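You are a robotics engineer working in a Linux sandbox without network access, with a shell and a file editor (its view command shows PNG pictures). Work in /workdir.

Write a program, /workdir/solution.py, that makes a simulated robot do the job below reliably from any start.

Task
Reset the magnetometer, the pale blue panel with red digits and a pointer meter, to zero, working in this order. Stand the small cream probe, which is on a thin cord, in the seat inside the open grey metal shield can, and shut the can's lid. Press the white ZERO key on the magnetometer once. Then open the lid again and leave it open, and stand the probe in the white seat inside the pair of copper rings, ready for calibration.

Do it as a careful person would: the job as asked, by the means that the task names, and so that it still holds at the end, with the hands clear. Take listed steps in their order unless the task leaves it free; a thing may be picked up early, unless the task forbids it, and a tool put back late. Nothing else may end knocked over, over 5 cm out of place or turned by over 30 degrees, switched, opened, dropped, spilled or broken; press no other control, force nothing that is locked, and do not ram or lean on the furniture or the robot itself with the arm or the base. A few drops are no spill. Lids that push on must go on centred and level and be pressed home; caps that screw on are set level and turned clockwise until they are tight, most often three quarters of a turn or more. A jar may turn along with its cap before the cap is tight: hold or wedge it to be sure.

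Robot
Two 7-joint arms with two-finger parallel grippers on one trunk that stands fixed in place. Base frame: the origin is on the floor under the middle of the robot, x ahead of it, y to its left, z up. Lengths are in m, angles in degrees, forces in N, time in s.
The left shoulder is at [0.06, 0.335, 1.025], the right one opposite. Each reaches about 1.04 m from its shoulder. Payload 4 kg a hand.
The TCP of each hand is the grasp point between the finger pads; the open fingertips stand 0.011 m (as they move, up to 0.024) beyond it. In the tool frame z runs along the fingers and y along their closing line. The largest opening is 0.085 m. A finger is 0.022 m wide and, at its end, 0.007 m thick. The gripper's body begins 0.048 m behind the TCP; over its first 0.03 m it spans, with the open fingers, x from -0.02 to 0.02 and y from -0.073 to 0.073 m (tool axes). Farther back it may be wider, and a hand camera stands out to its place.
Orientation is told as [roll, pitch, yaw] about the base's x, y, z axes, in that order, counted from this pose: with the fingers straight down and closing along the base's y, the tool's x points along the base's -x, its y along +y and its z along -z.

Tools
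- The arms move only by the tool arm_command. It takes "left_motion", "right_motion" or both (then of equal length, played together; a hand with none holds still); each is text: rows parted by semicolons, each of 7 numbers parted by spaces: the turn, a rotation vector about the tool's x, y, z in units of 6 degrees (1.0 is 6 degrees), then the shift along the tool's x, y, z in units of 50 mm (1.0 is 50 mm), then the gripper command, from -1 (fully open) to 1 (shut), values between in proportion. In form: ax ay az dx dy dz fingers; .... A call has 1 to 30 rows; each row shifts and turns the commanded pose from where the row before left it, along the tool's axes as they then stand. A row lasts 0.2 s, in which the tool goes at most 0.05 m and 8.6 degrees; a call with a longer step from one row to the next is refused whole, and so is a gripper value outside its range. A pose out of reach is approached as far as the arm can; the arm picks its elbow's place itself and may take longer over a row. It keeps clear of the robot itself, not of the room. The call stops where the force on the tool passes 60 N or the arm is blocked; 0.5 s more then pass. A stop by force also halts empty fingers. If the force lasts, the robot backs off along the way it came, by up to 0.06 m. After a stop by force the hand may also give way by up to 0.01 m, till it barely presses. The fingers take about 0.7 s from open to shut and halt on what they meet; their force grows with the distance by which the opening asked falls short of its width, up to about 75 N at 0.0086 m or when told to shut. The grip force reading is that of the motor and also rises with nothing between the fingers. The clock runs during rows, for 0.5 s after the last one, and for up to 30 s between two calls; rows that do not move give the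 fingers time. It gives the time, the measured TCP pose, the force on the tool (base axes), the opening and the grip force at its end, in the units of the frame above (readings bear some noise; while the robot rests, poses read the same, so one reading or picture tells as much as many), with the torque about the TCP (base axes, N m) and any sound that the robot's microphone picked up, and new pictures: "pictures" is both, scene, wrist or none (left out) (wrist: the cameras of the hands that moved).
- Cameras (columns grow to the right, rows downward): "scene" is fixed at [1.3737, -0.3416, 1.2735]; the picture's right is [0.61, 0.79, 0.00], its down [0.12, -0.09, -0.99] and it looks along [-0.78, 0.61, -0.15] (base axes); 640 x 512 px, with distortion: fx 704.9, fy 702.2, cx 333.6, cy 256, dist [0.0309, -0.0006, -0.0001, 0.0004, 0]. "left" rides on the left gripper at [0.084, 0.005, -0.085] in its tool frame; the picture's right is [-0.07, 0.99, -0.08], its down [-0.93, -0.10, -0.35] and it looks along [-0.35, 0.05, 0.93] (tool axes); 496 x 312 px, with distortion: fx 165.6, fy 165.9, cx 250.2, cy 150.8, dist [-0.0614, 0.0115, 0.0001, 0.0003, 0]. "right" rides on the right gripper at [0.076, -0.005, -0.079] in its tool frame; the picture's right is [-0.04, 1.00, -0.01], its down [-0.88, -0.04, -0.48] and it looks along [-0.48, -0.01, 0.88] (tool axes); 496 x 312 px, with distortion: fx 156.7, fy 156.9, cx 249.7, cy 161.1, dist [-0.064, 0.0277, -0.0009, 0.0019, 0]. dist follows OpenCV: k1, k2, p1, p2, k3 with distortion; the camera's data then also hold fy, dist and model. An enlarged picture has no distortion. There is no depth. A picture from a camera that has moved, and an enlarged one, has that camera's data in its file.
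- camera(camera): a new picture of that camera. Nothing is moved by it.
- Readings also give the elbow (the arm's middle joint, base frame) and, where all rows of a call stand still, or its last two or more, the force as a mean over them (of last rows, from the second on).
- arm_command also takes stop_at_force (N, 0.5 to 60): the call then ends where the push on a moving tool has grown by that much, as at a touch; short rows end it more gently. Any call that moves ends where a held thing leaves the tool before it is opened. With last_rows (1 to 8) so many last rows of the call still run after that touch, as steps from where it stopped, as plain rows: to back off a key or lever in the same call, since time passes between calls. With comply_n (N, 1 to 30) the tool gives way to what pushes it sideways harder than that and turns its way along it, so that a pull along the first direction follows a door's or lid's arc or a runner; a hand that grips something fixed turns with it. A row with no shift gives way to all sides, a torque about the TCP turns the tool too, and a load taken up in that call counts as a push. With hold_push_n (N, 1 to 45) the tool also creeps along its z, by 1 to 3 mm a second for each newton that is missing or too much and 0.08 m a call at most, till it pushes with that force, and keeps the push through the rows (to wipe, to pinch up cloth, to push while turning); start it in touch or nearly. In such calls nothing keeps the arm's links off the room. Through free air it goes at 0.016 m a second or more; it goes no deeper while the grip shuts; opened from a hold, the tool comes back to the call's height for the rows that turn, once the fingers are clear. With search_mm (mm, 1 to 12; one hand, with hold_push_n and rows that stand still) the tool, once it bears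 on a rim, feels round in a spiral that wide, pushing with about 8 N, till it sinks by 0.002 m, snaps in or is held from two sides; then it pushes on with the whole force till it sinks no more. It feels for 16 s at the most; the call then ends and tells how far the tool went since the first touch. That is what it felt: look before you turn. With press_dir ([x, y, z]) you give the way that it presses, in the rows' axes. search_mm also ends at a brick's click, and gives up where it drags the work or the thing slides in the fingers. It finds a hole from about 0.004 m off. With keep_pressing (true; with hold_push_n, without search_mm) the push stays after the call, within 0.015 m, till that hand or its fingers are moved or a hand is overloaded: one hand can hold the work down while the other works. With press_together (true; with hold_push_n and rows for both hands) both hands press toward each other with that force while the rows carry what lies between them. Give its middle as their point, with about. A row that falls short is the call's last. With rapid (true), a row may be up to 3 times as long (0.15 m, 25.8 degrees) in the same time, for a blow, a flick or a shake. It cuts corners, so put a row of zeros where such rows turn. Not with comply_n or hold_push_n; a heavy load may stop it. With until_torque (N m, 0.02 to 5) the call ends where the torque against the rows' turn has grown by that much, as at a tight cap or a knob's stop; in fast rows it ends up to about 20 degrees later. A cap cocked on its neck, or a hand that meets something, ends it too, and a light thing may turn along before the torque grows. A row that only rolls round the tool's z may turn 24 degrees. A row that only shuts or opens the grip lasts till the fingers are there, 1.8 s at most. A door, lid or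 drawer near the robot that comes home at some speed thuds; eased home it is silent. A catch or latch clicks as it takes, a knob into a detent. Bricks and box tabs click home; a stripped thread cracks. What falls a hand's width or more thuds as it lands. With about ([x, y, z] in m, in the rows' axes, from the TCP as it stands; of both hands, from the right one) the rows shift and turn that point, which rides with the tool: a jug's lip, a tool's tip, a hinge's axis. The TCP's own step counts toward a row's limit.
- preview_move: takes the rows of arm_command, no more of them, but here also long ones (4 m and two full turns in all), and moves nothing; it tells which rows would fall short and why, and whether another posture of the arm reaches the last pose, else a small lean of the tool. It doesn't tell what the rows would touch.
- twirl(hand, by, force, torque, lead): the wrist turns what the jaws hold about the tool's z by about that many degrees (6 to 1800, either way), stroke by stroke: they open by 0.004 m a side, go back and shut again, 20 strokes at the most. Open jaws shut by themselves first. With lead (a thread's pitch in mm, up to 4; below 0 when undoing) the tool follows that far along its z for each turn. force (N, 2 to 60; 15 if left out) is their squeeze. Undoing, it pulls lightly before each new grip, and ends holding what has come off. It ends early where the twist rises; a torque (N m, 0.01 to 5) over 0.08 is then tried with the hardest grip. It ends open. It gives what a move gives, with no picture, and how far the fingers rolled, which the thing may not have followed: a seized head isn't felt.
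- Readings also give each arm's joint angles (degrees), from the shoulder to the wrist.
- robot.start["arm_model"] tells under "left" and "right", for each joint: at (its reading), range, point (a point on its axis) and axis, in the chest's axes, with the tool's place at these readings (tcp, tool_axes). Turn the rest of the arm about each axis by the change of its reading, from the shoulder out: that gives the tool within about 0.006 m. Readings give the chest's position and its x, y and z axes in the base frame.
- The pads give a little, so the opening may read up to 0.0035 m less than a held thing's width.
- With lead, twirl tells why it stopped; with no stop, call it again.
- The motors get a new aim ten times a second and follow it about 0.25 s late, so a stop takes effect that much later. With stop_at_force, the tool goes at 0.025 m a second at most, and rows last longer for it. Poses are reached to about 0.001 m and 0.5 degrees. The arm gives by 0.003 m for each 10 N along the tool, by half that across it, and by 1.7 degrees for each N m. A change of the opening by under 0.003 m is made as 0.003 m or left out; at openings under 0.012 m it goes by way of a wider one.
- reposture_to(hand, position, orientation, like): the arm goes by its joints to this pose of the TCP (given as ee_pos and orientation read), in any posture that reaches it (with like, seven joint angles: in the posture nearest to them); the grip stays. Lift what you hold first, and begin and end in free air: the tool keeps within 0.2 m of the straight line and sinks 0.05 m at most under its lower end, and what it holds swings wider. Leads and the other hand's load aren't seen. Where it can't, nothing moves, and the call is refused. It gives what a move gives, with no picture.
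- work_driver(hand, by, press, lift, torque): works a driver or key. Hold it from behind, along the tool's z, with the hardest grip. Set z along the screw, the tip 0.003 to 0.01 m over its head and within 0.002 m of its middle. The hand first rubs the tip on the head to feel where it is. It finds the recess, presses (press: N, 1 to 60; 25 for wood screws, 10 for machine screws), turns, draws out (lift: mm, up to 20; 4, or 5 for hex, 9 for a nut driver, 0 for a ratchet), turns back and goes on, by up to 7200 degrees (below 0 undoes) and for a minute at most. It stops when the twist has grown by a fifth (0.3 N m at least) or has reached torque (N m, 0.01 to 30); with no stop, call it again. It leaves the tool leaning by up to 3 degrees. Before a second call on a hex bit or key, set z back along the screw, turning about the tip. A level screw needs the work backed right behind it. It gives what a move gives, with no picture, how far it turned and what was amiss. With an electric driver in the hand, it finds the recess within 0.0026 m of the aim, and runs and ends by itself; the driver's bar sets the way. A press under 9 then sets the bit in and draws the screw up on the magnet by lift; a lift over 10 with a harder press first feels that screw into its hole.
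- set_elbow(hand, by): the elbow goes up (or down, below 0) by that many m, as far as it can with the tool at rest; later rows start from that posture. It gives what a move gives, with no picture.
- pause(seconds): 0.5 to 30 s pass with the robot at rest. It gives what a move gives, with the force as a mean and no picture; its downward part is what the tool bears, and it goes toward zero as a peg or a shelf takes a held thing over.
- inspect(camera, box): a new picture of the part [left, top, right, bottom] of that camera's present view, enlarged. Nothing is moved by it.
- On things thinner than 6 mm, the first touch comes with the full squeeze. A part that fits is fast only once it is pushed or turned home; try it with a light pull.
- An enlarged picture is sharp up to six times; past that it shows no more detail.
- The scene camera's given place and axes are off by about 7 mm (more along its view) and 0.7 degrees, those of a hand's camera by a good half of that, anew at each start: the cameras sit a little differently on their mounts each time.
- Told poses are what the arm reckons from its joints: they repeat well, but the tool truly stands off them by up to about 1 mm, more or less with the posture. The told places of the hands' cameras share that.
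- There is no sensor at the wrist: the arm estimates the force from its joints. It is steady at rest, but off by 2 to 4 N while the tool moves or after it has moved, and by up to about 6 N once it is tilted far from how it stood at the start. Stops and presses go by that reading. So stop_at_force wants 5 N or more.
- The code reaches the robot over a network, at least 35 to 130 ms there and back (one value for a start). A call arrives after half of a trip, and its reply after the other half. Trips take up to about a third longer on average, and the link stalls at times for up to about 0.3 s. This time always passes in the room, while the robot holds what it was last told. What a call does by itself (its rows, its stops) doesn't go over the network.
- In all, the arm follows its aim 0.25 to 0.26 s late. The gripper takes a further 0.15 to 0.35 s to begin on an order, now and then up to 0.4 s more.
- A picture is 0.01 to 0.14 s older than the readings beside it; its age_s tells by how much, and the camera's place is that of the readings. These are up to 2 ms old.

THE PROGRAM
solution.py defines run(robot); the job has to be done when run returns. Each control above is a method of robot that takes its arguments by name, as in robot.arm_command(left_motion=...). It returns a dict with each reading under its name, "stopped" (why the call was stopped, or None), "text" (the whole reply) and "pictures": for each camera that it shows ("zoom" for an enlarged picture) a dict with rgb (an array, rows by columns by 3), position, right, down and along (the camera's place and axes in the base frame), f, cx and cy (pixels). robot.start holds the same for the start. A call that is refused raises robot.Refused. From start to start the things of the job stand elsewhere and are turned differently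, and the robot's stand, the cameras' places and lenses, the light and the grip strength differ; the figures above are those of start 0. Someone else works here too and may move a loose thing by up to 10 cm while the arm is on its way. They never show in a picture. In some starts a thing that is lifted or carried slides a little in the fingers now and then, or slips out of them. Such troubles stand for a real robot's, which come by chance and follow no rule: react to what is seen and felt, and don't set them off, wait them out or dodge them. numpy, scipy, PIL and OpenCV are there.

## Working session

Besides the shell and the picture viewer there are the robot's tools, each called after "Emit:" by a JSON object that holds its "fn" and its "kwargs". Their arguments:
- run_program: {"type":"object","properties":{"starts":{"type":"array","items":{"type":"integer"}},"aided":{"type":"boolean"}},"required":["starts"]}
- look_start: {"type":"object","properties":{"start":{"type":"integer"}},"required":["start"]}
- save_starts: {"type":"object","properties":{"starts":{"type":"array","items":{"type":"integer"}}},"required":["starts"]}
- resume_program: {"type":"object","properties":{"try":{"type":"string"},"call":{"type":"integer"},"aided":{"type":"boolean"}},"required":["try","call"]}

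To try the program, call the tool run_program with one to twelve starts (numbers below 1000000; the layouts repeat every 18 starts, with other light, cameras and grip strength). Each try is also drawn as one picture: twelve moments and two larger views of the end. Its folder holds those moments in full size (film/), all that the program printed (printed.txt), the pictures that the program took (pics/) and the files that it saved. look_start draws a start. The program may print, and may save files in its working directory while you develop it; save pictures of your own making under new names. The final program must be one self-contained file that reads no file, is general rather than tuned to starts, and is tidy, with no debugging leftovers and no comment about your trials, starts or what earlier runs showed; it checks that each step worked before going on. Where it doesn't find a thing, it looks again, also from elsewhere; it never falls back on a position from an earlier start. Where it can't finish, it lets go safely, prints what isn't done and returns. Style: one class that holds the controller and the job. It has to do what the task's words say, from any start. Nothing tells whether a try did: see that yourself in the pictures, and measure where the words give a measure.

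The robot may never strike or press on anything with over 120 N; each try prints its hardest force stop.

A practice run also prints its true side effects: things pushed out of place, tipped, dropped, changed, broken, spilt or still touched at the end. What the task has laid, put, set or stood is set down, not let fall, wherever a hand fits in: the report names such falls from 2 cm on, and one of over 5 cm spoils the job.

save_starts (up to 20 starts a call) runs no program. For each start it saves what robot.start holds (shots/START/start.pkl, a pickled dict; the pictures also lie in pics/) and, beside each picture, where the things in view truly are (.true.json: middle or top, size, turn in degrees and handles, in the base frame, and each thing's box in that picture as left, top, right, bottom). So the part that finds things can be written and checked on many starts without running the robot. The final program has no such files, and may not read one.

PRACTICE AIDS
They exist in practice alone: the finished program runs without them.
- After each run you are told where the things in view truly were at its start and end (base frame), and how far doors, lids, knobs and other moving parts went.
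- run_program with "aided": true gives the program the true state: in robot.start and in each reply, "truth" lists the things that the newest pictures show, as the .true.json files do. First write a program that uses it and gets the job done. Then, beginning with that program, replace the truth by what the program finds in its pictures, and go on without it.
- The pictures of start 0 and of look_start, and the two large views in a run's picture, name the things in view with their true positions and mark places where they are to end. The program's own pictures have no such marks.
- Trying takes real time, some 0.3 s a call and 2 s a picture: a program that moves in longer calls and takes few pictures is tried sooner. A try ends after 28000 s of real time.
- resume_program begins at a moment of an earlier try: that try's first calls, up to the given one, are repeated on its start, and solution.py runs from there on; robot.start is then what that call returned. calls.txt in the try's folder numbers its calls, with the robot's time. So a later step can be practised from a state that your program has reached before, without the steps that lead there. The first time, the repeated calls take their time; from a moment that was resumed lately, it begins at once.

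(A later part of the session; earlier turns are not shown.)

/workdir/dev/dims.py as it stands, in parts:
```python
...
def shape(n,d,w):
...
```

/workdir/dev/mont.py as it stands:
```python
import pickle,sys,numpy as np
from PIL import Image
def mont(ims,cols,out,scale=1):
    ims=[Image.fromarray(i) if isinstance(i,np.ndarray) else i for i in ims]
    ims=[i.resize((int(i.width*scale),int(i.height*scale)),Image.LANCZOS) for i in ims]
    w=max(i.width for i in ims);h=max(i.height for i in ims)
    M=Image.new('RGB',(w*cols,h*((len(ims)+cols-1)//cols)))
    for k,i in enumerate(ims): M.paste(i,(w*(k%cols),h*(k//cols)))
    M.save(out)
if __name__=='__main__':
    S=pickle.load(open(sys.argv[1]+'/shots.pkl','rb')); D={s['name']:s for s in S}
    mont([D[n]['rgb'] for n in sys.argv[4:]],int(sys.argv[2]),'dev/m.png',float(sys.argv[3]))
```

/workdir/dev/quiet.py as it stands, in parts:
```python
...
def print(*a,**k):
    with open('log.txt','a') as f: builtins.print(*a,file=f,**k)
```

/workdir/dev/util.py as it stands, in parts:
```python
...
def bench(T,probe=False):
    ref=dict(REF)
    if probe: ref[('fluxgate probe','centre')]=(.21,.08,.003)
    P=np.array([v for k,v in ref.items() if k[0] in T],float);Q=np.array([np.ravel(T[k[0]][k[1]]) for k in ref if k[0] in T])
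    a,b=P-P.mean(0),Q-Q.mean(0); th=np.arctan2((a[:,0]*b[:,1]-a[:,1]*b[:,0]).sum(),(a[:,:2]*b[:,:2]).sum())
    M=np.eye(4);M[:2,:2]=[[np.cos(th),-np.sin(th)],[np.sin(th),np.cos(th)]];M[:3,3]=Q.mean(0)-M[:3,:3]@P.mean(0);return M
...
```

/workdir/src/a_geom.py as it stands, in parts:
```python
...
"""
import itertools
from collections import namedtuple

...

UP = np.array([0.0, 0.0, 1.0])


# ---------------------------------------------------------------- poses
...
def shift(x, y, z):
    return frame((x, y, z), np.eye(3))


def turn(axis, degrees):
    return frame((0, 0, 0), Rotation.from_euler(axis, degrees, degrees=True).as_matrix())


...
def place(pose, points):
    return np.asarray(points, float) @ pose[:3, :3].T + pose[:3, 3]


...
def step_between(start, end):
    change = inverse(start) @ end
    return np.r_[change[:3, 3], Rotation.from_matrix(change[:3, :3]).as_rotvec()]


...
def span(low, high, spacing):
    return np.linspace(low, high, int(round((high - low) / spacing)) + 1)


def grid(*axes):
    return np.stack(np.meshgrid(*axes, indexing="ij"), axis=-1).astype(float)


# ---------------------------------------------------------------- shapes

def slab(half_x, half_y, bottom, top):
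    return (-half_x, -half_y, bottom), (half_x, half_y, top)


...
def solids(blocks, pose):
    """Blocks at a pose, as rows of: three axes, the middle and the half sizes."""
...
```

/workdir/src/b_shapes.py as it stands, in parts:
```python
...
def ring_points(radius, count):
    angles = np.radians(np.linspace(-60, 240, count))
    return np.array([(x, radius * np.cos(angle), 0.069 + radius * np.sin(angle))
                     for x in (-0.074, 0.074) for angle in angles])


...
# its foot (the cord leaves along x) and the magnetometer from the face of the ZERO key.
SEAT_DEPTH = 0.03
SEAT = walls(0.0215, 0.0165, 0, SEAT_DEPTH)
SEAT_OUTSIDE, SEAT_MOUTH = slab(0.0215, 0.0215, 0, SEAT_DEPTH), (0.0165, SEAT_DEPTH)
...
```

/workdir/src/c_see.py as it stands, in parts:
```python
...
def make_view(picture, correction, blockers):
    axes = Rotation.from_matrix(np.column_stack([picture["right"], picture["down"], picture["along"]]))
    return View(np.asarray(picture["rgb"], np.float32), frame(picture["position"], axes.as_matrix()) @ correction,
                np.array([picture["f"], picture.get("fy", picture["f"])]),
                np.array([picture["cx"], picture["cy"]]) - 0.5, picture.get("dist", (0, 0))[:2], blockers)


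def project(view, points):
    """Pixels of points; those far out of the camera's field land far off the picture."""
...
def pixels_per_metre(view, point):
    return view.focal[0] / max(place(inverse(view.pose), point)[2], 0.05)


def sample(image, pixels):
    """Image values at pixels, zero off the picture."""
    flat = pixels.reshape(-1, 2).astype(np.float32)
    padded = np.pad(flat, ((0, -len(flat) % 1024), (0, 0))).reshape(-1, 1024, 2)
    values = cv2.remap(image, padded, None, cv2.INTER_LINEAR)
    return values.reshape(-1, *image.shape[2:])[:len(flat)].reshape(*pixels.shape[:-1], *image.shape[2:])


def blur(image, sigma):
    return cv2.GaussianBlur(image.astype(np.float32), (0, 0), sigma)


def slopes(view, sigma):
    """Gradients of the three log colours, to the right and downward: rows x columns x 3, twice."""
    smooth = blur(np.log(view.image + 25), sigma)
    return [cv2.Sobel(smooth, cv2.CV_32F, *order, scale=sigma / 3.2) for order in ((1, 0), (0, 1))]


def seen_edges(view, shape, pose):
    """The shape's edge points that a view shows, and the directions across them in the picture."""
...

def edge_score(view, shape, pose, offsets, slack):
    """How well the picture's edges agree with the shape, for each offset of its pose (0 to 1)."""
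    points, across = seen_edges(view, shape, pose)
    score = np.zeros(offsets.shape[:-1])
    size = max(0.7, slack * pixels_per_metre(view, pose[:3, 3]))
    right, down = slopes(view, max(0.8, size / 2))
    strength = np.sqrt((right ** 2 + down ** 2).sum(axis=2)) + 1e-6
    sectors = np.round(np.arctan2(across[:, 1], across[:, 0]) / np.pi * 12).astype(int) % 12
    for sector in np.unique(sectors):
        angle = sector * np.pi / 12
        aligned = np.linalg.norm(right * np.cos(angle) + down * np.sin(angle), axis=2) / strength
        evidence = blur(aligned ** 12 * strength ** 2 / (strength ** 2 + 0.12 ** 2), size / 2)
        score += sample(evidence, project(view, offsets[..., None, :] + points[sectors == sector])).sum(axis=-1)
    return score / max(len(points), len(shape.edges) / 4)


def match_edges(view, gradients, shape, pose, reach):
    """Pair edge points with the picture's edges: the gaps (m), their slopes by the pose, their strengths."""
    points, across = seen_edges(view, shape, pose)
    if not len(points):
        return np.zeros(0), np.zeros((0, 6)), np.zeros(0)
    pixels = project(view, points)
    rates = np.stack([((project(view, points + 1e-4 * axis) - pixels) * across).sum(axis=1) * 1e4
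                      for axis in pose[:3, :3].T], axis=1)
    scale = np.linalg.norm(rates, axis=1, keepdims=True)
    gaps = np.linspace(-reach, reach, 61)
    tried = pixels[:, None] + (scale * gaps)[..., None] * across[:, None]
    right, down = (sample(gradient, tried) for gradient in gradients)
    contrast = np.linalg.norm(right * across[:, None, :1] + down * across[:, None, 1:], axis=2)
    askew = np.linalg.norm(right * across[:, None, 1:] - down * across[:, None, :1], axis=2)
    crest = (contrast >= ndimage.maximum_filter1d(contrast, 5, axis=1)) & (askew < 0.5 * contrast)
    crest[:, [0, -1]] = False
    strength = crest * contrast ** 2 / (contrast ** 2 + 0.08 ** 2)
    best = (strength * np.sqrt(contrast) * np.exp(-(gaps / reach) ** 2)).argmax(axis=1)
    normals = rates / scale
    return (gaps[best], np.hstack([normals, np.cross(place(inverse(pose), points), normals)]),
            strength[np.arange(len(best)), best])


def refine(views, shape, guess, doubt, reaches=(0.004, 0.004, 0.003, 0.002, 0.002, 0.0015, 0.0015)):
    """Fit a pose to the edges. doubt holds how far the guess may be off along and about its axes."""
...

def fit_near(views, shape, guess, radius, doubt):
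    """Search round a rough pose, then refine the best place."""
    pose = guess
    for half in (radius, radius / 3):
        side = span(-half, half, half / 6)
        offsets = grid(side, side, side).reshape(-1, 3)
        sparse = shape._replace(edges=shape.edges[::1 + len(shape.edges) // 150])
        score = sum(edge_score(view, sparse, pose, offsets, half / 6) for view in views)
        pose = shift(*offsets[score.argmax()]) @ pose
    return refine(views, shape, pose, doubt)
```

View /workdir/dev/m.png

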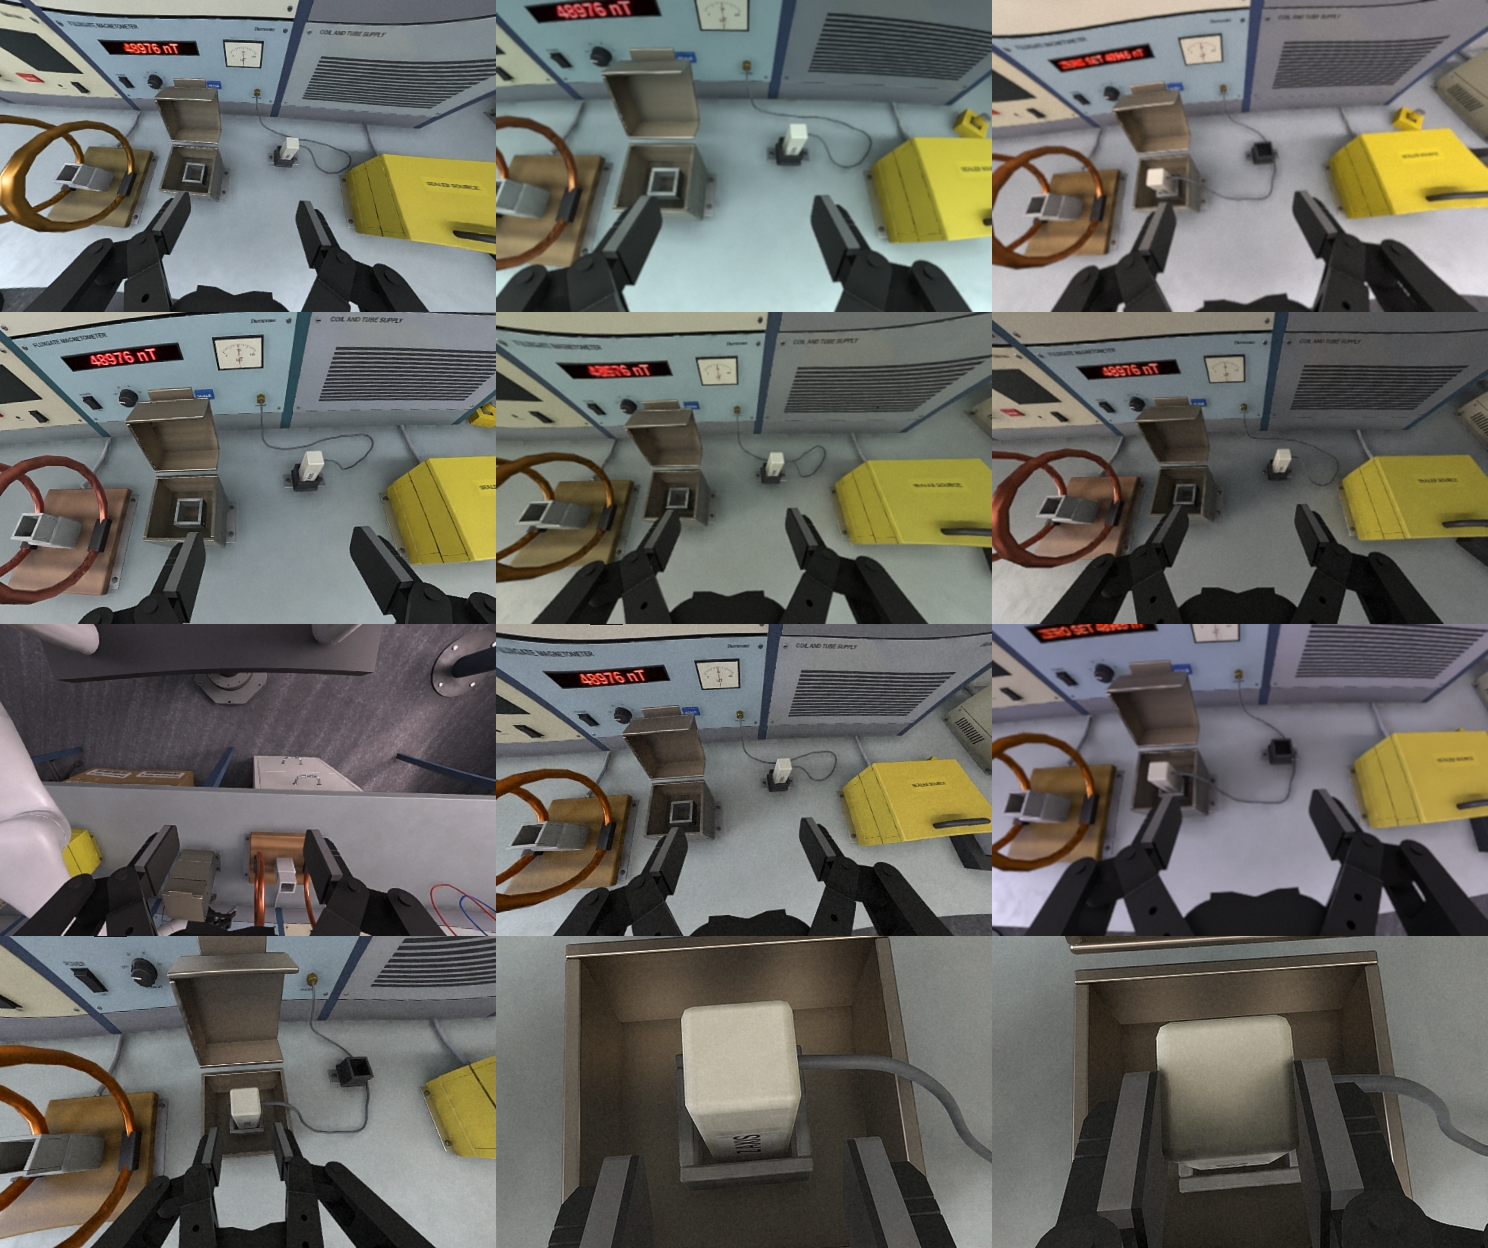

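View /workdir/dev/hands1.png

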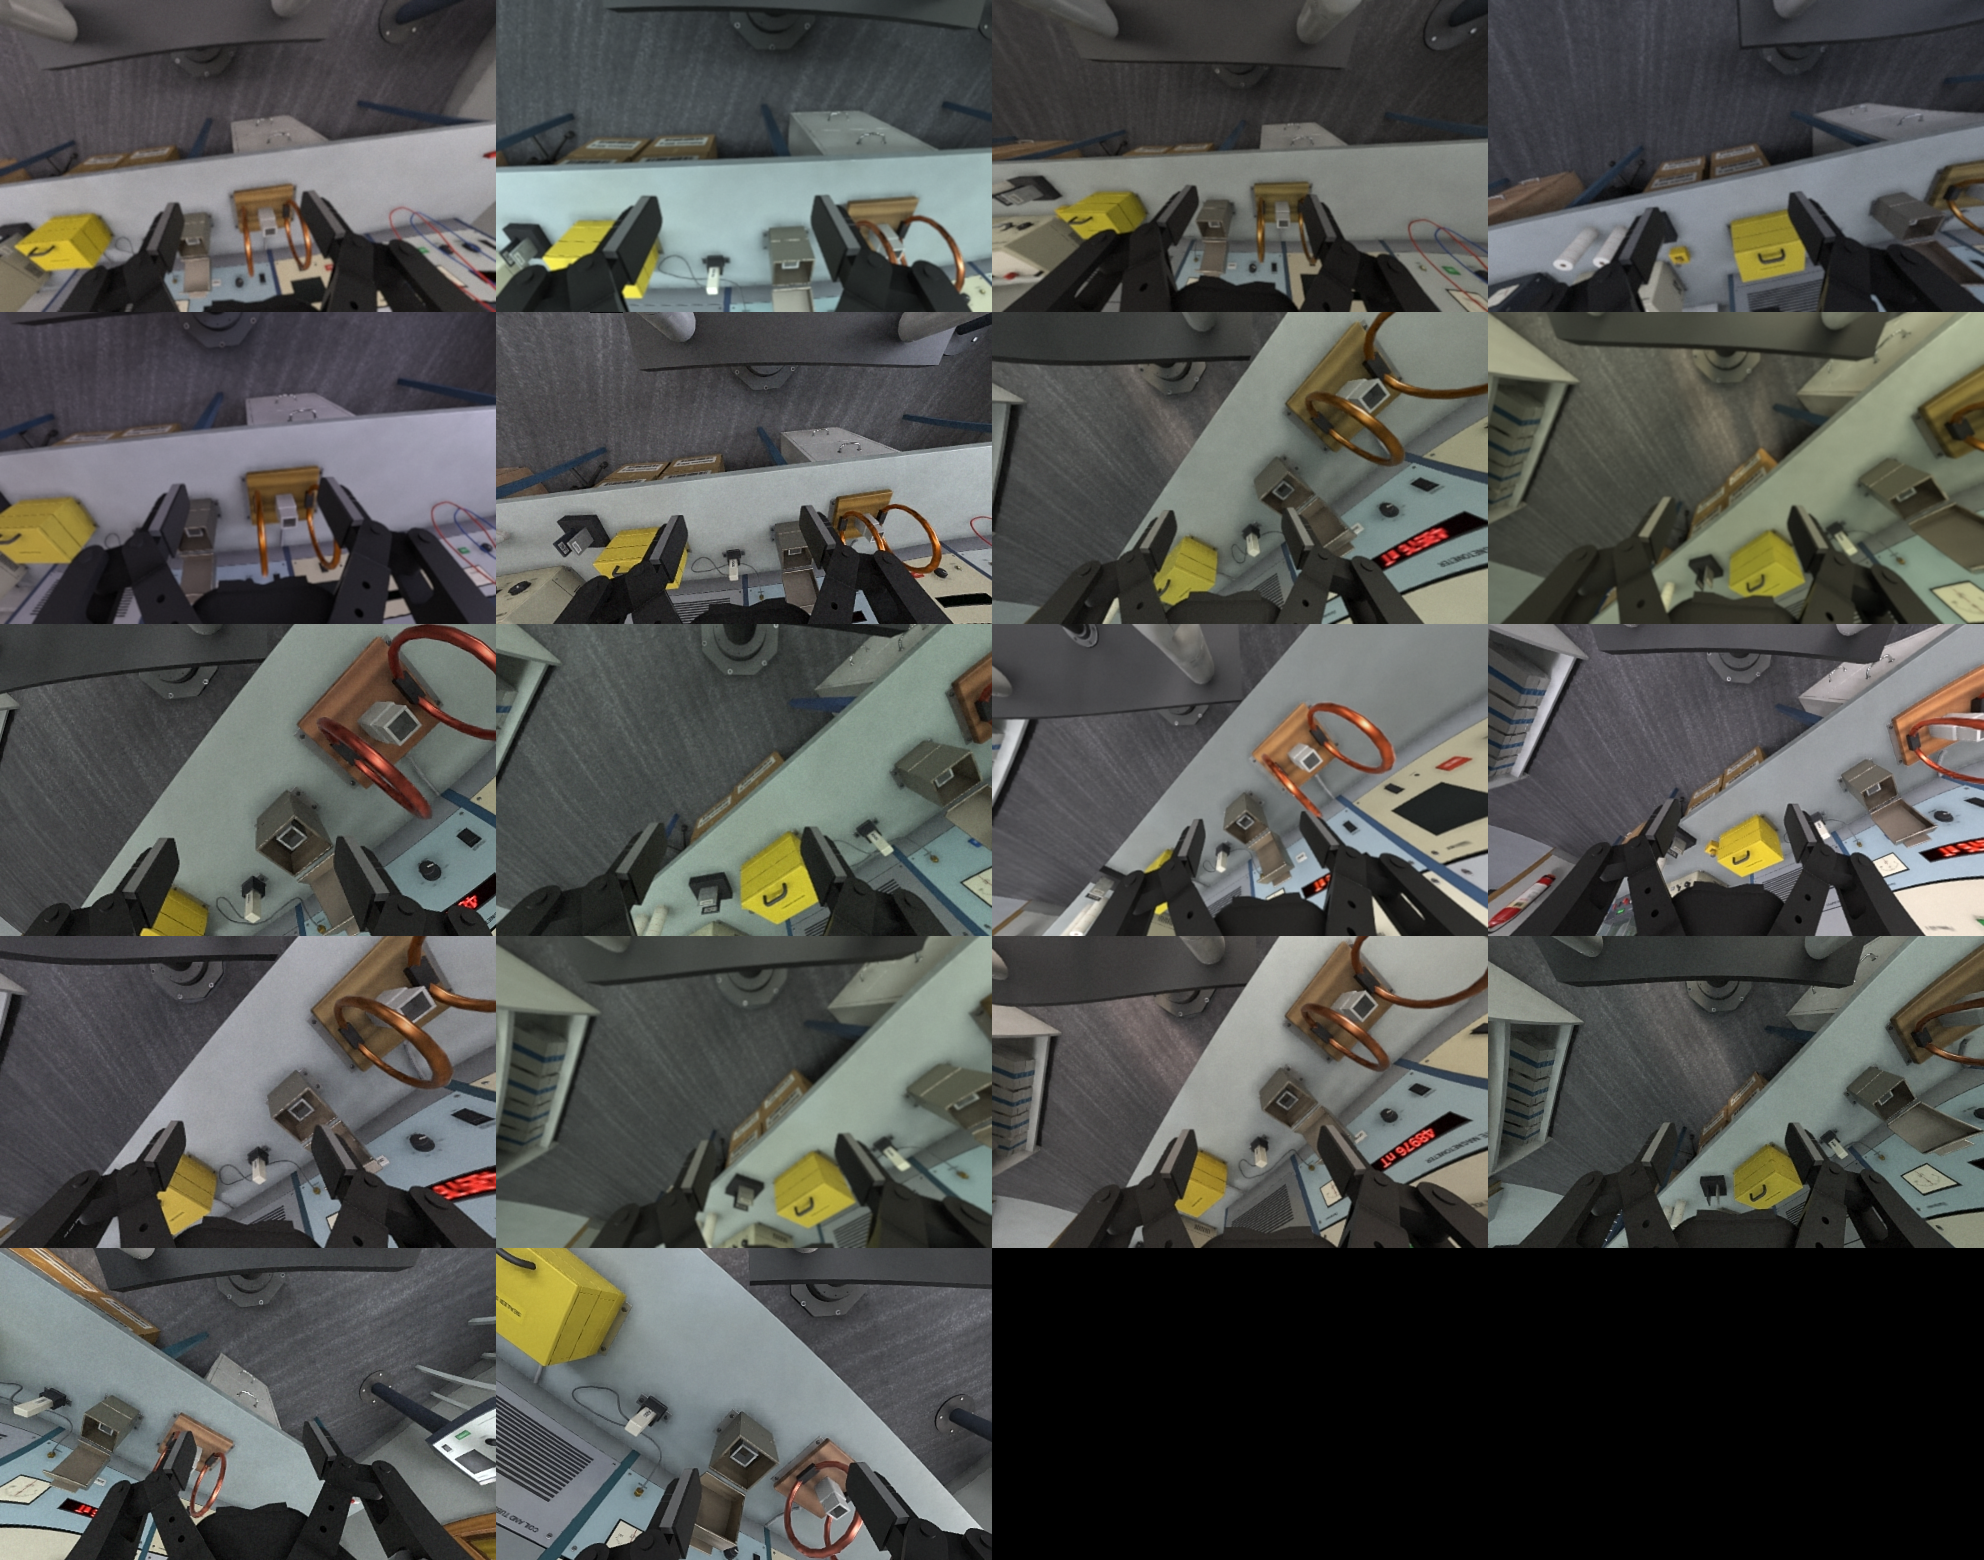

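```bash
cd /workdir && cat > src/d_find.py <<'E'


# ---------------------------------------------------------------- finding things roughly

def ramp(values, low, high):
    return np.clip((values - low) / (high - low), 0, 1).astype(np.float32)


def hues(view):
    """Log red over green and log green over blue, counted from the picture's prevailing cast."""
    red, green, blue = np.log(blur(view.image, 0.7) + 15).transpose(2, 0, 1)
    lit = green > np.median(green)
    return [hue - np.median(hue[lit]) for hue in (red - green, green - blue)]


def tint_score(views, tints, points, offsets):
    """How much of a colour lies at the points, for each offset; views that agree count the most."""
    shares = (sample(tint, project(view, offsets[..., None, :] + points)).mean(axis=-1)
              for view, tint in zip(views, tints))
    return sum(np.log(np.maximum(share, 0) + 0.2) for share in shares)


def spot_coil(views):
    """Where the pair of copper rings stands, anywhere in front of the robot."""
    copper = [ramp(red, 0.12, 0.25) * ramp(red + yellow, 0.45, 0.7) for red, yellow in map(hues, views)]
    cells = grid(span(-0.1, 1.1, 0.02), span(-1.1, 1.1, 0.02), span(0.7, 1.2, 0.02)).reshape(-1, 3)
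    thin = [cv2.morphologyEx(tint, cv2.MORPH_TOPHAT, np.ones((25, 25))) for tint in copper]
    cells = cells[np.argsort(-tint_score(views, [blur(tint, 25) * 10 for tint in thin], 0.07 * UP, cells))[:3000]]

    def score(pose, offsets, slack):
        sizes = [slack * pixels_per_metre(view, pose[:3, 3] + np.median(offsets, axis=0)) for view in views]
        ridges = [2 * (blur(tint, np.clip(size, 1, 8)) - blur(tint, np.clip(4 * size, 5, 20)))
                  for tint, size in zip(copper, sizes)]
        return tint_score(views, ridges, place(pose, ring_points(0.095, 20)), offsets)

    pose = best_pose(score, [turn("z", yaw) for yaw in range(-174, 0, 12)], cells, 0.008)
    for stride in (0.008, 0.003):
        pose = best_pose(score, [pose @ turn("z", stride * yaw) for yaw in range(-1500, 1501, 500)],
                         cube(3 * stride, stride), stride / 2)
    return pose


def spot_can(views, coil):
    """Where the can stands on the same bench as the coil."""
    offsets = grid(span(-0.05, 0.05, 0.007), span(-0.15, 0.15, 0.007), (-0.008, 0, 0.008)).reshape(-1, 3)
    offsets = offsets @ coil[:3, :3].T
    poses = [coil @ shift(side * along, 0, CAN_OVER_BENCH - COIL_OVER_BENCH)
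             for side in (-1, 1) for along in span(0.2, 0.6, 0.1)]
    return best_pose(edge_scorer(views, CAN), poses, offsets, 0.006)
E
python3 - <<'E'
s=open('/workdir/src/c_see.py').read()
a=s.index('def edge_score(');b=s.index('def match_edges(')
s=s[:a]+'''def edge_maps(view, size):
    """Where the picture has edges, blurred by size (px), for each of twelve directions across them."""
    right, down = slopes(view, max(0.8, size / 2))
    xx, xy, yy = (right * right).sum(axis=2), (right * down).sum(axis=2), (down * down).sum(axis=2)
    power = xx + yy + 1e-9
    shares = (0.5 + ((xx - yy) / 2 * np.cos(angle) + xy * np.sin(angle)) / power
              for angle in np.arange(12, dtype=np.float32) * np.pi / 6)
    return [blur(np.square(share * share * share) * power / (power + 0.12 ** 2), size / 2) for share in shares]


def edge_scorer(views, shape):
    """A function that tells how well the pictures' edges agree with the shape, for each offset of a pose."""
    sparse = shape._replace(edges=shape.edges[::1 + 2 * (len(shape.edges) // 250)])
    maps = functools.cache(lambda index, size: edge_maps(views[index], size))

    def score(pose, offsets, slack):
        total = np.zeros(len(offsets))
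        for index, view in enumerate(views):
            points, across = seen_edges(view, sparse, pose)
            size = 1.5 ** round(np.log(np.clip(slack * pixels_per_metre(view, pose[:3, 3]), 1, 20)) / np.log(1.5))
            sectors = np.round(np.arctan2(across[:, 1], across[:, 0]) / np.pi * 12).astype(int) % 12
            for sector in np.unique(sectors):
                pixels = project(view, offsets[:, None] + points[sectors == sector])
                total += sample(maps(index, size)[sector], pixels).sum(axis=1) / max(len(points), len(sparse.edges) / 4)
        return total

    return score


def best_pose(score, poses, offsets, slack):
    """The best of all the poses, each shifted by each of the offsets."""
    scores = np.array([score(pose, offsets, slack) for pose in poses])
    which, offset = np.unravel_index(scores.argmax(), scores.shape)
    return shift(*offsets[offset]) @ poses[which]


'''+s[b:]
a=s.index('def fit_near(')
s=s[:a]+'''def fit_near(views, shape, guess, radius, doubt):
    """Search round a rough pose, then refine the best place."""
    score = edge_scorer(views, shape)
    for half in (radius, radius / 3):
        guess = best_pose(score, [guess], cube(half, half / 6), half / 6)
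    return refine(views, shape, guess, doubt)
'''
open('/workdir/src/c_see.py','w').write(s)
s=open('/workdir/src/a_geom.py').read()
s=s.replace('import itertools\n','import functools\nimport itertools\n').replace('''# ---------------------------------------------------------------- shapes
''','''def cube(half, spacing):
    return grid(*[span(-half, half, spacing)] * 3).reshape(-1, 3)


# ---------------------------------------------------------------- shapes
''')
open('/workdir/src/a_geom.py','w').write(s)
E
cat > dev/t_coarse.py <<'E'
from util import *
for f in('a_geom','b_shapes','c_see','d_find'): exec(open(f'src/{f}.py').read())
none=solids([slab(.01,.01,-5,-4)],np.eye(4))
for s in sorted(int(x) for x in os.listdir('shots')):
    if len(sys.argv)>1 and str(s) not in sys.argv: continue
    st=pickle.load(open(f'shots/{s}/start.pkl','rb'));T={}
    for f in glob.glob(f'shots/{s}/pics/*.true.json'): T.update({t['name']:t for t in json.load(open(f))['things']})
    M=bench(T,True);V=[make_view(p,np.eye(4),none) for p in st['pictures'].values()];t=time.time()
    c=spot_coil(V);t1=time.time();e=step_between(M@shift(-.26,-.03,.025),c);k=spot_can(V,c);e2=step_between(M,k)
    print(s,np.round(e[:3]*1000),'%.1f'%np.degrees(e[5]),np.round(e2[:3]*1000),'t %.1f %.1f'%(t1-t,time.time()-t1))
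E
python3 dev/t_coarse.py
```

```text
0 [-138.   -9.  -11.] 4.3 [ 0.  1. -3.] t 0.8 0.3
1 [  4. -10. -24.] 1.7 [ -7.   6. -16.] t 0.8 0.4
2 [146.  -6. -28.] -1.3 [-284.   13.  -36.] t 0.8 0.4
3 [ -4.   4. -28.] -0.7 [-13.  16. -20.] t 0.7 0.4
4 [  7.  -7. -24.] 0.1 [  4.  -5. -16.] t 0.8 0.4
5 [  5.   1. -27.] 0.6 [ -6.  26. -19.] t 0.8 0.4
6 [ -1.   6. -24.] 1.0 [  3.  19. -16.] t 0.8 0.3
7 [  7.  -5. -23.] -0.5 [-38.   1. -15.] t 0.8 0.5
8 [148.  -1. -19.] -0.5 [ 89.  -1. -11.] t 0.8 0.4
9 [ -0.  -7. -26.] 1.4 [ -5.  29. -18.] t 0.7 0.4
10 [  4.   8. -25.] -2.9 [ 25.  17. -17.] t 0.8 0.3
11 [ -6.   8. -31.] -0.8 [-37.  13. -23.] t 0.8 0.5
12 [ -1.   1. -43.] -0.1 [-18.   2. -35.] t 0.8 0.4
13 [ 10. -15. -19.] 0.6 [-15.  17. -11.] t 0.8 0.4
14 [  6. -13. -24.] 0.6 [ -4.  12. -16.] t 0.7 0.4
15 [  6. -21. -34.] 0.3 [  3.  10. -26.] t 0.8 0.4
16 [  2.  -4. -27.] 0.2 [ -9.  26. -19.] t 0.8 0.4
17 [  0.  -3. -19.] 0.7 [-10.   9. -11.] t 0.8 0.4
18 [  1. -12. -22.] -0.7 [  6.   7. -14.] t 0.8 0.4
19 [ 11. -10. -13.] 0.2 [ 1. -8. -5.] t 0.8 0.4
20 [  2.   9. -17.] 0.2 [ 7. 11. -9.] t 0.8 0.4
21 [-4. 11. -9.] 0.2 [-50.  20.  -9.] t 0.8 0.4
22 [ -4.  10. -48.] 1.6 [ 21.  19. -40.] t 0.8 0.4
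23 [-862. -304.  191.] -80.9 [-1073.  -884.   183.] t 0.9 0.1
24 [ -1.  11. -33.] 1.0 [-19.  30. -25.] t 0.8 0.4
25 [  4.   2. -26.] -0.5 [-42.   9. -18.] t 0.7 0.4
26 [ -3.   6. -28.] 0.5 [ 15.  17. -20.] t 0.8 0.4
27 [  6.  -7. -15.] 1.4 [ 1. 14. -7.] t 0.8 0.4
28 [  4. -16. -42.] -86.9 [-202.  172.  -50.] t 0.8 0.3
29 [ -1.  -4. -23.] 0.7 [ -4.  15. -15.] t 0.8 0.4
30 [14. -5. -8.] 1.4 [ 4. -4. -0.] t 0.8 0.4
31 [ -5.  -6. -29.] 0.7 [ -8.  20. -21.] t 0.9 0.4
32 [152.  -2. -26.] 0.6 [-259.   19.  -34.] t 0.9 0.5
33 [  3. -11. -37.] 0.3 [ -7.  27. -29.] t 0.9 0.4
34 [  3.   7. -11.] 1.7 [-1.  9. -3.] t 0.8 0.4
35 [ -6.   9. -39.] 1.2 [ 18.  58. -47.] t 0.9 0.6
53 [ -1. -10. -43.] 2.2 [-14.  29. -35.] t 0.8 0.5
71 [ -0.   1. -26.] -0.4 [ -3.   1. -18.] t 0.9 0.5
```

```bash
cd /workdir && sed -i 's/0.069 + radius/0.044 + radius/' src/b_shapes.py && sed -i 's/0.07 \* UP/0.05 * UP/' src/d_find.py && python3 dev/t_coarse.py | awk '{printf "%s | ", $0} NR%2==0{print ""}' | sed 's/ t [0-9. ]*//g'
```

```text
0 [ 4. -4. 14.] 0.3 [ 1. -1.  6.]| 1 [  4. -10.   1.] 1.7 [ 0. -8.  1.]| 
2 [146.  -6.  -2.] -1.3 [37. -9.  6.]| 3 [-3.  3. -3.] -0.7 [-6.  8. -3.]| 
4 [ 7. -7.  2.] 0.1 [ 4. -5.  2.]| 5 [ 5.  1. -1.] 0.6 [ 2. -2. -1.]| 
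6 [-1.  6.  1.] 1.0 [-4. 12. -7.]| 7 [ 8. -5.  5.] 1.0 [ 5. -6.  5.]| 
8 [148.  -1.   6.] -0.5 [97. 89.  6.]| 9 [-0. -7. -2.] 1.4 [ 3. -6.  6.]| 
10 [ 4.  8. -1.] -2.9 [ 2. -3.  7.]| 11 [-4.  4. -6.] -0.8 [ 1.  9. -6.]| 
12 [ -1.   1. -19.] -0.1 [ -3.   9. -11.]| 13 [ 10. -15.   6.] 0.6 [-0. -4.  6.]| 
14 [  4. -15.  -1.] 0.6 [ 1.  3. -1.]| 15 [  6. -21. -10.] 0.3 [  3.   3. -10.]| 
16 [ 2. -4. -2.] 0.2 [-1.  5. -2.]| 17 [ 0. -3.  6.] 0.7 [-3. -5. 14.]| 
18 [  6. -13.   4.] 0.3 [  3. -10.   4.]| 19 [ 11. -10.  12.] 0.2 [ 1. -8.  4.]| 
20 [2. 9. 9.] 0.2 [-0.  4.  1.]| 21 [-4. 11. 15.] 0.2 [-14.  14.   7.]| 
22 [ 2.  3. 14.] 0.1 [6. 5. 6.]| 23 [-862. -304.  216.] -80.9 [-954. -785.  208.]| 
24 [-2. 11. -8.] 1.0 [ 2. 10. -8.]| 25 [6. 0. 0.] -0.5 [-4.  7. -8.]| 
26 [-3.  7. -3.] 0.0 [ 2.  8. -3.]| 27 [ 6. -7.  9.] 1.4 [ 2. -6.  9.]| 
28 [  4. -16. -17.] -86.9 [-212.  228.  -25.]| 29 [-1. -2.  1.] 0.7 [-11.  -4.  -7.]| 
30 [14. -5. 17.] 1.4 [ 4. -4.  9.]| 31 [-5. -6. -3.] 0.7 [-1. -1. -3.]| 
32 [154.  -4.   1.] 0.6 [101.  -7.   1.]| 33 [  5. -11. -13.] 0.3 [ -6.  13. -13.]| 
34 [ 1.  6. 13.] 1.7 [-2.  1.  5.]| 35 [ -7.   6. -11.] -0.3 [ -2.   5. -11.]| 
53 [ -1. -10. -20.] 2.2 [  1.  16. -12.]| 71 [-0.  1.  0.] -0.4 [-3.  1.  0.]| 
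```

```bash
cd /workdir && cat > dev/t_cu.py <<'E'
from util import *
for f in('a_geom','b_shapes','c_see','d_find'): exec(open(f'src/{f}.py').read())
none=solids([slab(.01,.01,-5,-4)],np.eye(4));ims=[]
for s in (2,8,23,28):
    st=pickle.load(open(f'shots/{s}/start.pkl','rb'))
    for p in st['pictures'].values():
        v=make_view(p,np.eye(4),none);red,yellow=hues(v);m=(ramp(red, 0.12, 0.25) * ramp(red + yellow, 0.45, 0.7))[...,None]
        ims.append(cv2.resize((v.image*(1-m)+m*[255,0,255]).astype(np.uint8),(400,270)))
mont(ims,3,'dev/m.png',1)
E
python3 dev/t_cu.py
```

```text
(no output)
```

View /workdir/dev/m.png

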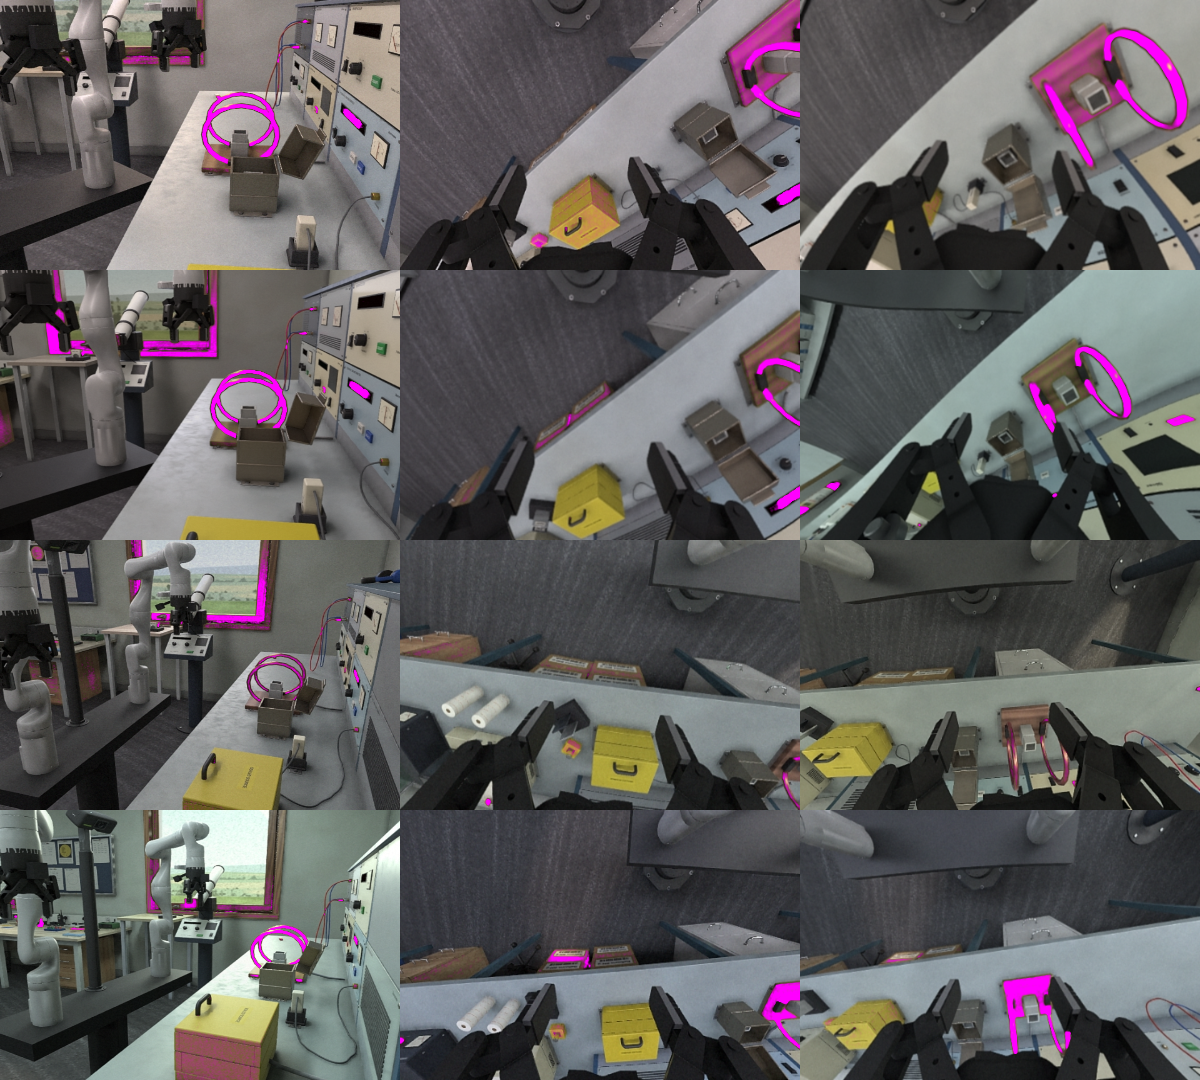

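```bash
cd /workdir && python3 - <<'E'
s=open('/workdir/src/d_find.py').read()
a=s.index('def spot_coil(');b=s.index('def spot_can(')
s=s[:a]+'''def spot_coil(views):
    """Where the pair of copper rings stands, anywhere in front of the robot."""
    copper = [ramp(red, 0.1, 0.22) * ramp(red + yellow, 0.3, 0.55) for red, yellow in map(hues, views)]
    ridges = functools.cache(lambda size: [2 * (blur(tint, size) - blur(tint, 4 * size)) for tint in copper])
    rings, edges = ring_points(0.095, 16), edge_scorer(views, COIL)

    def score(pose, offsets, size):
        return tint_score(views, ridges(size), place(pose, rings), offsets)

    def settle(pose):
        for stride, size in ((0.012, 4), (0.006, 2), (0.003, 2)):
            turned = [pose @ turn("z", 500 * stride * step) for step in range(-2, 3)]
            pose = best_pose(score, turned, cube(3 * stride, stride), size)
        return pose

    cells = grid(span(-0.1, 1.1, 0.035), span(-1.1, 1.1, 0.035), span(0.7, 1.15, 0.035)).reshape(-1, 3)
    found = [settle(best_pose(score, [turn("z", yaw)], cells, 6)) for yaw in range(-172, 0, 15)]
    return max(found, key=lambda pose: (score(pose, NO_SHIFT, 2) + edges(pose, NO_SHIFT, 0.008))[0])


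'''+s[b:]
open('/workdir/src/d_find.py','w').write(s)
s=open('/workdir/src/a_geom.py').read()
s=s.replace('UP = np.array([0.0, 0.0, 1.0])\n','UP = np.array([0.0, 0.0, 1.0])\nNO_SHIFT = np.zeros((1, 3))\n')
open('/workdir/src/a_geom.py','w').write(s)
E
python3 dev/t_coarse.py | awk '{printf "%s | ", $0} NR%2==0{print ""}'
```

```text
0 [ 3. -4.  9.] -0.2 [-0. -3.  9.] t 3.3 0.4 | 1 [  2. -12.  -2.] 0.7 [-1. -7. -2.] t 3.3 0.4 | 
2 [ 0. -5. -1.] 1.2 [ 4.  2. -1.] t 3.2 0.5 | 3 [-4.  5. -2.] -1.2 [-6.  8. -2.] t 3.2 0.5 | 
4 [ 6. -7.  0.] -0.9 [ 4. -3.  0.] t 3.2 0.4 | 5 [ 5.  1. -1.] 1.1 [ 2.  0. -1.] t 3.3 0.5 | 
6 [-1.  8. -2.] 0.5 [-4.  4. -2.] t 3.1 0.3 | 7 [ 7. -7.  3.] 1.0 [ 4. -1.  3.] t 3.0 0.4 | 
8 [-1. -1.  7.] 1.5 [-5.  0.  7.] t 3.0 0.4 | 9 [ 2. -8. -1.] 0.9 [-2. -2.  7.] t 3.2 0.5 | 
10 [ 0. -6.  8.] -0.4 [-2. -6.  8.] t 3.3 0.4 | 11 [-5.  7. -7.] -1.3 [-0.  9. -7.] t 3.3 0.5 | 
12 [ -1.   2. -14.] 0.9 [ 3.  0. -6.] t 3.3 0.4 | 13 [  8. -14.   4.] -0.4 [-2. -7. 12.] t 3.2 0.4 | 
14 [  6. -11.   4.] 0.6 [ 3. -7.  4.] t 3.3 0.5 | 15 [ -1. -19. -11.] -0.7 [  4.   7. -11.] t 3.3 0.4 | 
16 [ 3. -5. -1.] 1.2 [-0.  9. -1.] t 3.1 0.4 | 17 [ 1. -4.  8.] 0.7 [-10.  -0.   0.] t 3.2 0.4 | 
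18 [ 11.  14. -47.] 7.3 [ 14.  14. -39.] t 3.1 0.4 | 19 [ 11. -10.  10.] 0.7 [ 8. -6. 10.] t 3.2 0.5 | 
20 [1. 6. 4.] -0.3 [-1.  6.  4.] t 3.1 0.4 | 21 [-5.  5.  4.] 1.7 [-45.  20.  -4.] t 3.1 0.4 | 
22 [ 3.  2. 14.] 2.1 [-0. -2.  6.] t 3.2 0.4 | 23 [ -1.   0. -10.] 1.1 [  3.   0. -10.] t 3.1 0.4 | 
24 [ 2.  8. -5.] 0.5 [-1.  5. -5.] t 3.2 0.4 | 25 [ 7.  2. -0.] -0.5 [ 4.  1. -0.] t 3.1 0.4 | 
26 [-3.  7. -2.] 0.0 [ 2.  8. -2.] t 3.1 0.4 | 27 [ 5. -8.  8.] 0.9 [ 1. -2.  0.] t 3.1 0.4 | 
28 [ 7. -1. 22.] -0.4 [-3. -8. 14.] t 3.1 0.4 | 29 [-2. -3.  1.] 0.2 [-5. -0.  1.] t 3.1 0.4 | 
30 [16. -6. 20.] 0.9 [ 5. -8. 12.] t 3.1 0.4 | 31 [-4. -5. -4.] 1.2 [-1.  1. -4.] t 3.1 0.4 | 
32 [ 4. -6. -1.] 0.6 [ 1. -9. -1.] t 3.2 0.5 | 33 [ -0. -10. -14.] -0.7 [ 5.  2. -6.] t 3.3 0.5 | 
34 [ 3.  5. 13.] 1.2 [-0.  5.  5.] t 3.2 0.4 | 35 [ -5.   7. -14.] 0.7 [ -1.  11. -14.] t 3.1 0.5 | 
53 [130. -14. -26.] -8.3 [-291.  -59.  -26.] t 3.2 0.5 | 71 [-1.  2.  1.] -0.9 [-4. -0.  1.] t 3.2 0.5 | 
```

```bash
cd /workdir && python3 - <<'E'
s=open('/workdir/src/d_find.py').read()
a=s.index('    cells = grid(span(-0.1');b=s.index('def spot_can(')
s=s[:a]+'''    def best(poses):
        return max(map(settle, poses), key=lambda pose: (score(pose, NO_SHIFT, 2) + edges(pose, NO_SHIFT, 0.008))[0])

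    cells = grid(span(-0.1, 1.1, 0.035), span(-1.1, 1.1, 0.035), span(0.7, 1.15, 0.035)).reshape(-1, 3)
    rough = best(best_pose(score, [turn("z", yaw)], cells, 6) for yaw in range(-172, 0, 15))
    return best(rough @ shift(x, 0, z) for x in (-RING_GAP, 0, RING_GAP) for z in (-0.04, 0, 0.04))


'''+s[b:]
open('/workdir/src/d_find.py','w').write(s)
s=open('/workdir/src/b_shapes.py').read()
s=s.replace('for x in (-0.074, 0.074)','for x in (-RING_GAP / 2, RING_GAP / 2)').replace('SEAT_DEPTH = 0.03\n','SEAT_DEPTH, RING_GAP = 0.03, 0.148\n')
open('/workdir/src/b_shapes.py','w').write(s)
E
python3 dev/t_coarse.py 18 53 21 28 30 15
cat > dev/t_cu.py <<'E'
from util import *
for f in('a_geom','b_shapes','c_see','d_find'): exec(open(f'src/{f}.py').read())
none=solids([slab(.01,.01,-5,-4)],np.eye(4));ims=[]
for s in (18,53,21):
    st=pickle.load(open(f'shots/{s}/start.pkl','rb'));T={}
    for f in glob.glob(f'shots/{s}/pics/*.true.json'): T.update({t['name']:t for t in json.load(open(f))['things']})
    M=bench(T,True)
    for p in st['pictures'].values():
        v=make_view(p,np.eye(4),none);red,yellow=hues(v);m=(ramp(red, 0.1, 0.22) * ramp(red + yellow, 0.3, 0.55))[...,None]
        im=(v.image*(1-m)+m*[255,0,255]).astype(np.uint8)
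        for u in project(v,place(M@shift(-.26,-.03,.025),ring_points(.095,16))): cv2.circle(im,tuple(u.astype(int)),2,(0,255,0),-1)
        ims.append(cv2.resize(im,(500,350)))
mont(ims,3,'dev/m.png',1)
E
python3 dev/t_cu.py
```

```text
15 [ -1. -19. -10.] -0.7 [  4.   7. -10.] t 3.7 0.4
18 [  4. -11.   5.] -0.2 [  2. -11.   5.] t 3.5 0.4
21 [-5.  5.  4.] 1.7 [-45.  20.  -4.] t 3.5 0.4
28 [ 7. -1. 21.] -0.4 [-3. -8. 13.] t 3.4 0.5
30 [16. -6. 20.] 0.9 [ 5. -8. 12.] t 3.5 0.4
53 [  6. -12. -20.] -3.8 [  0.   7. -12.] t 3.5 0.5
```

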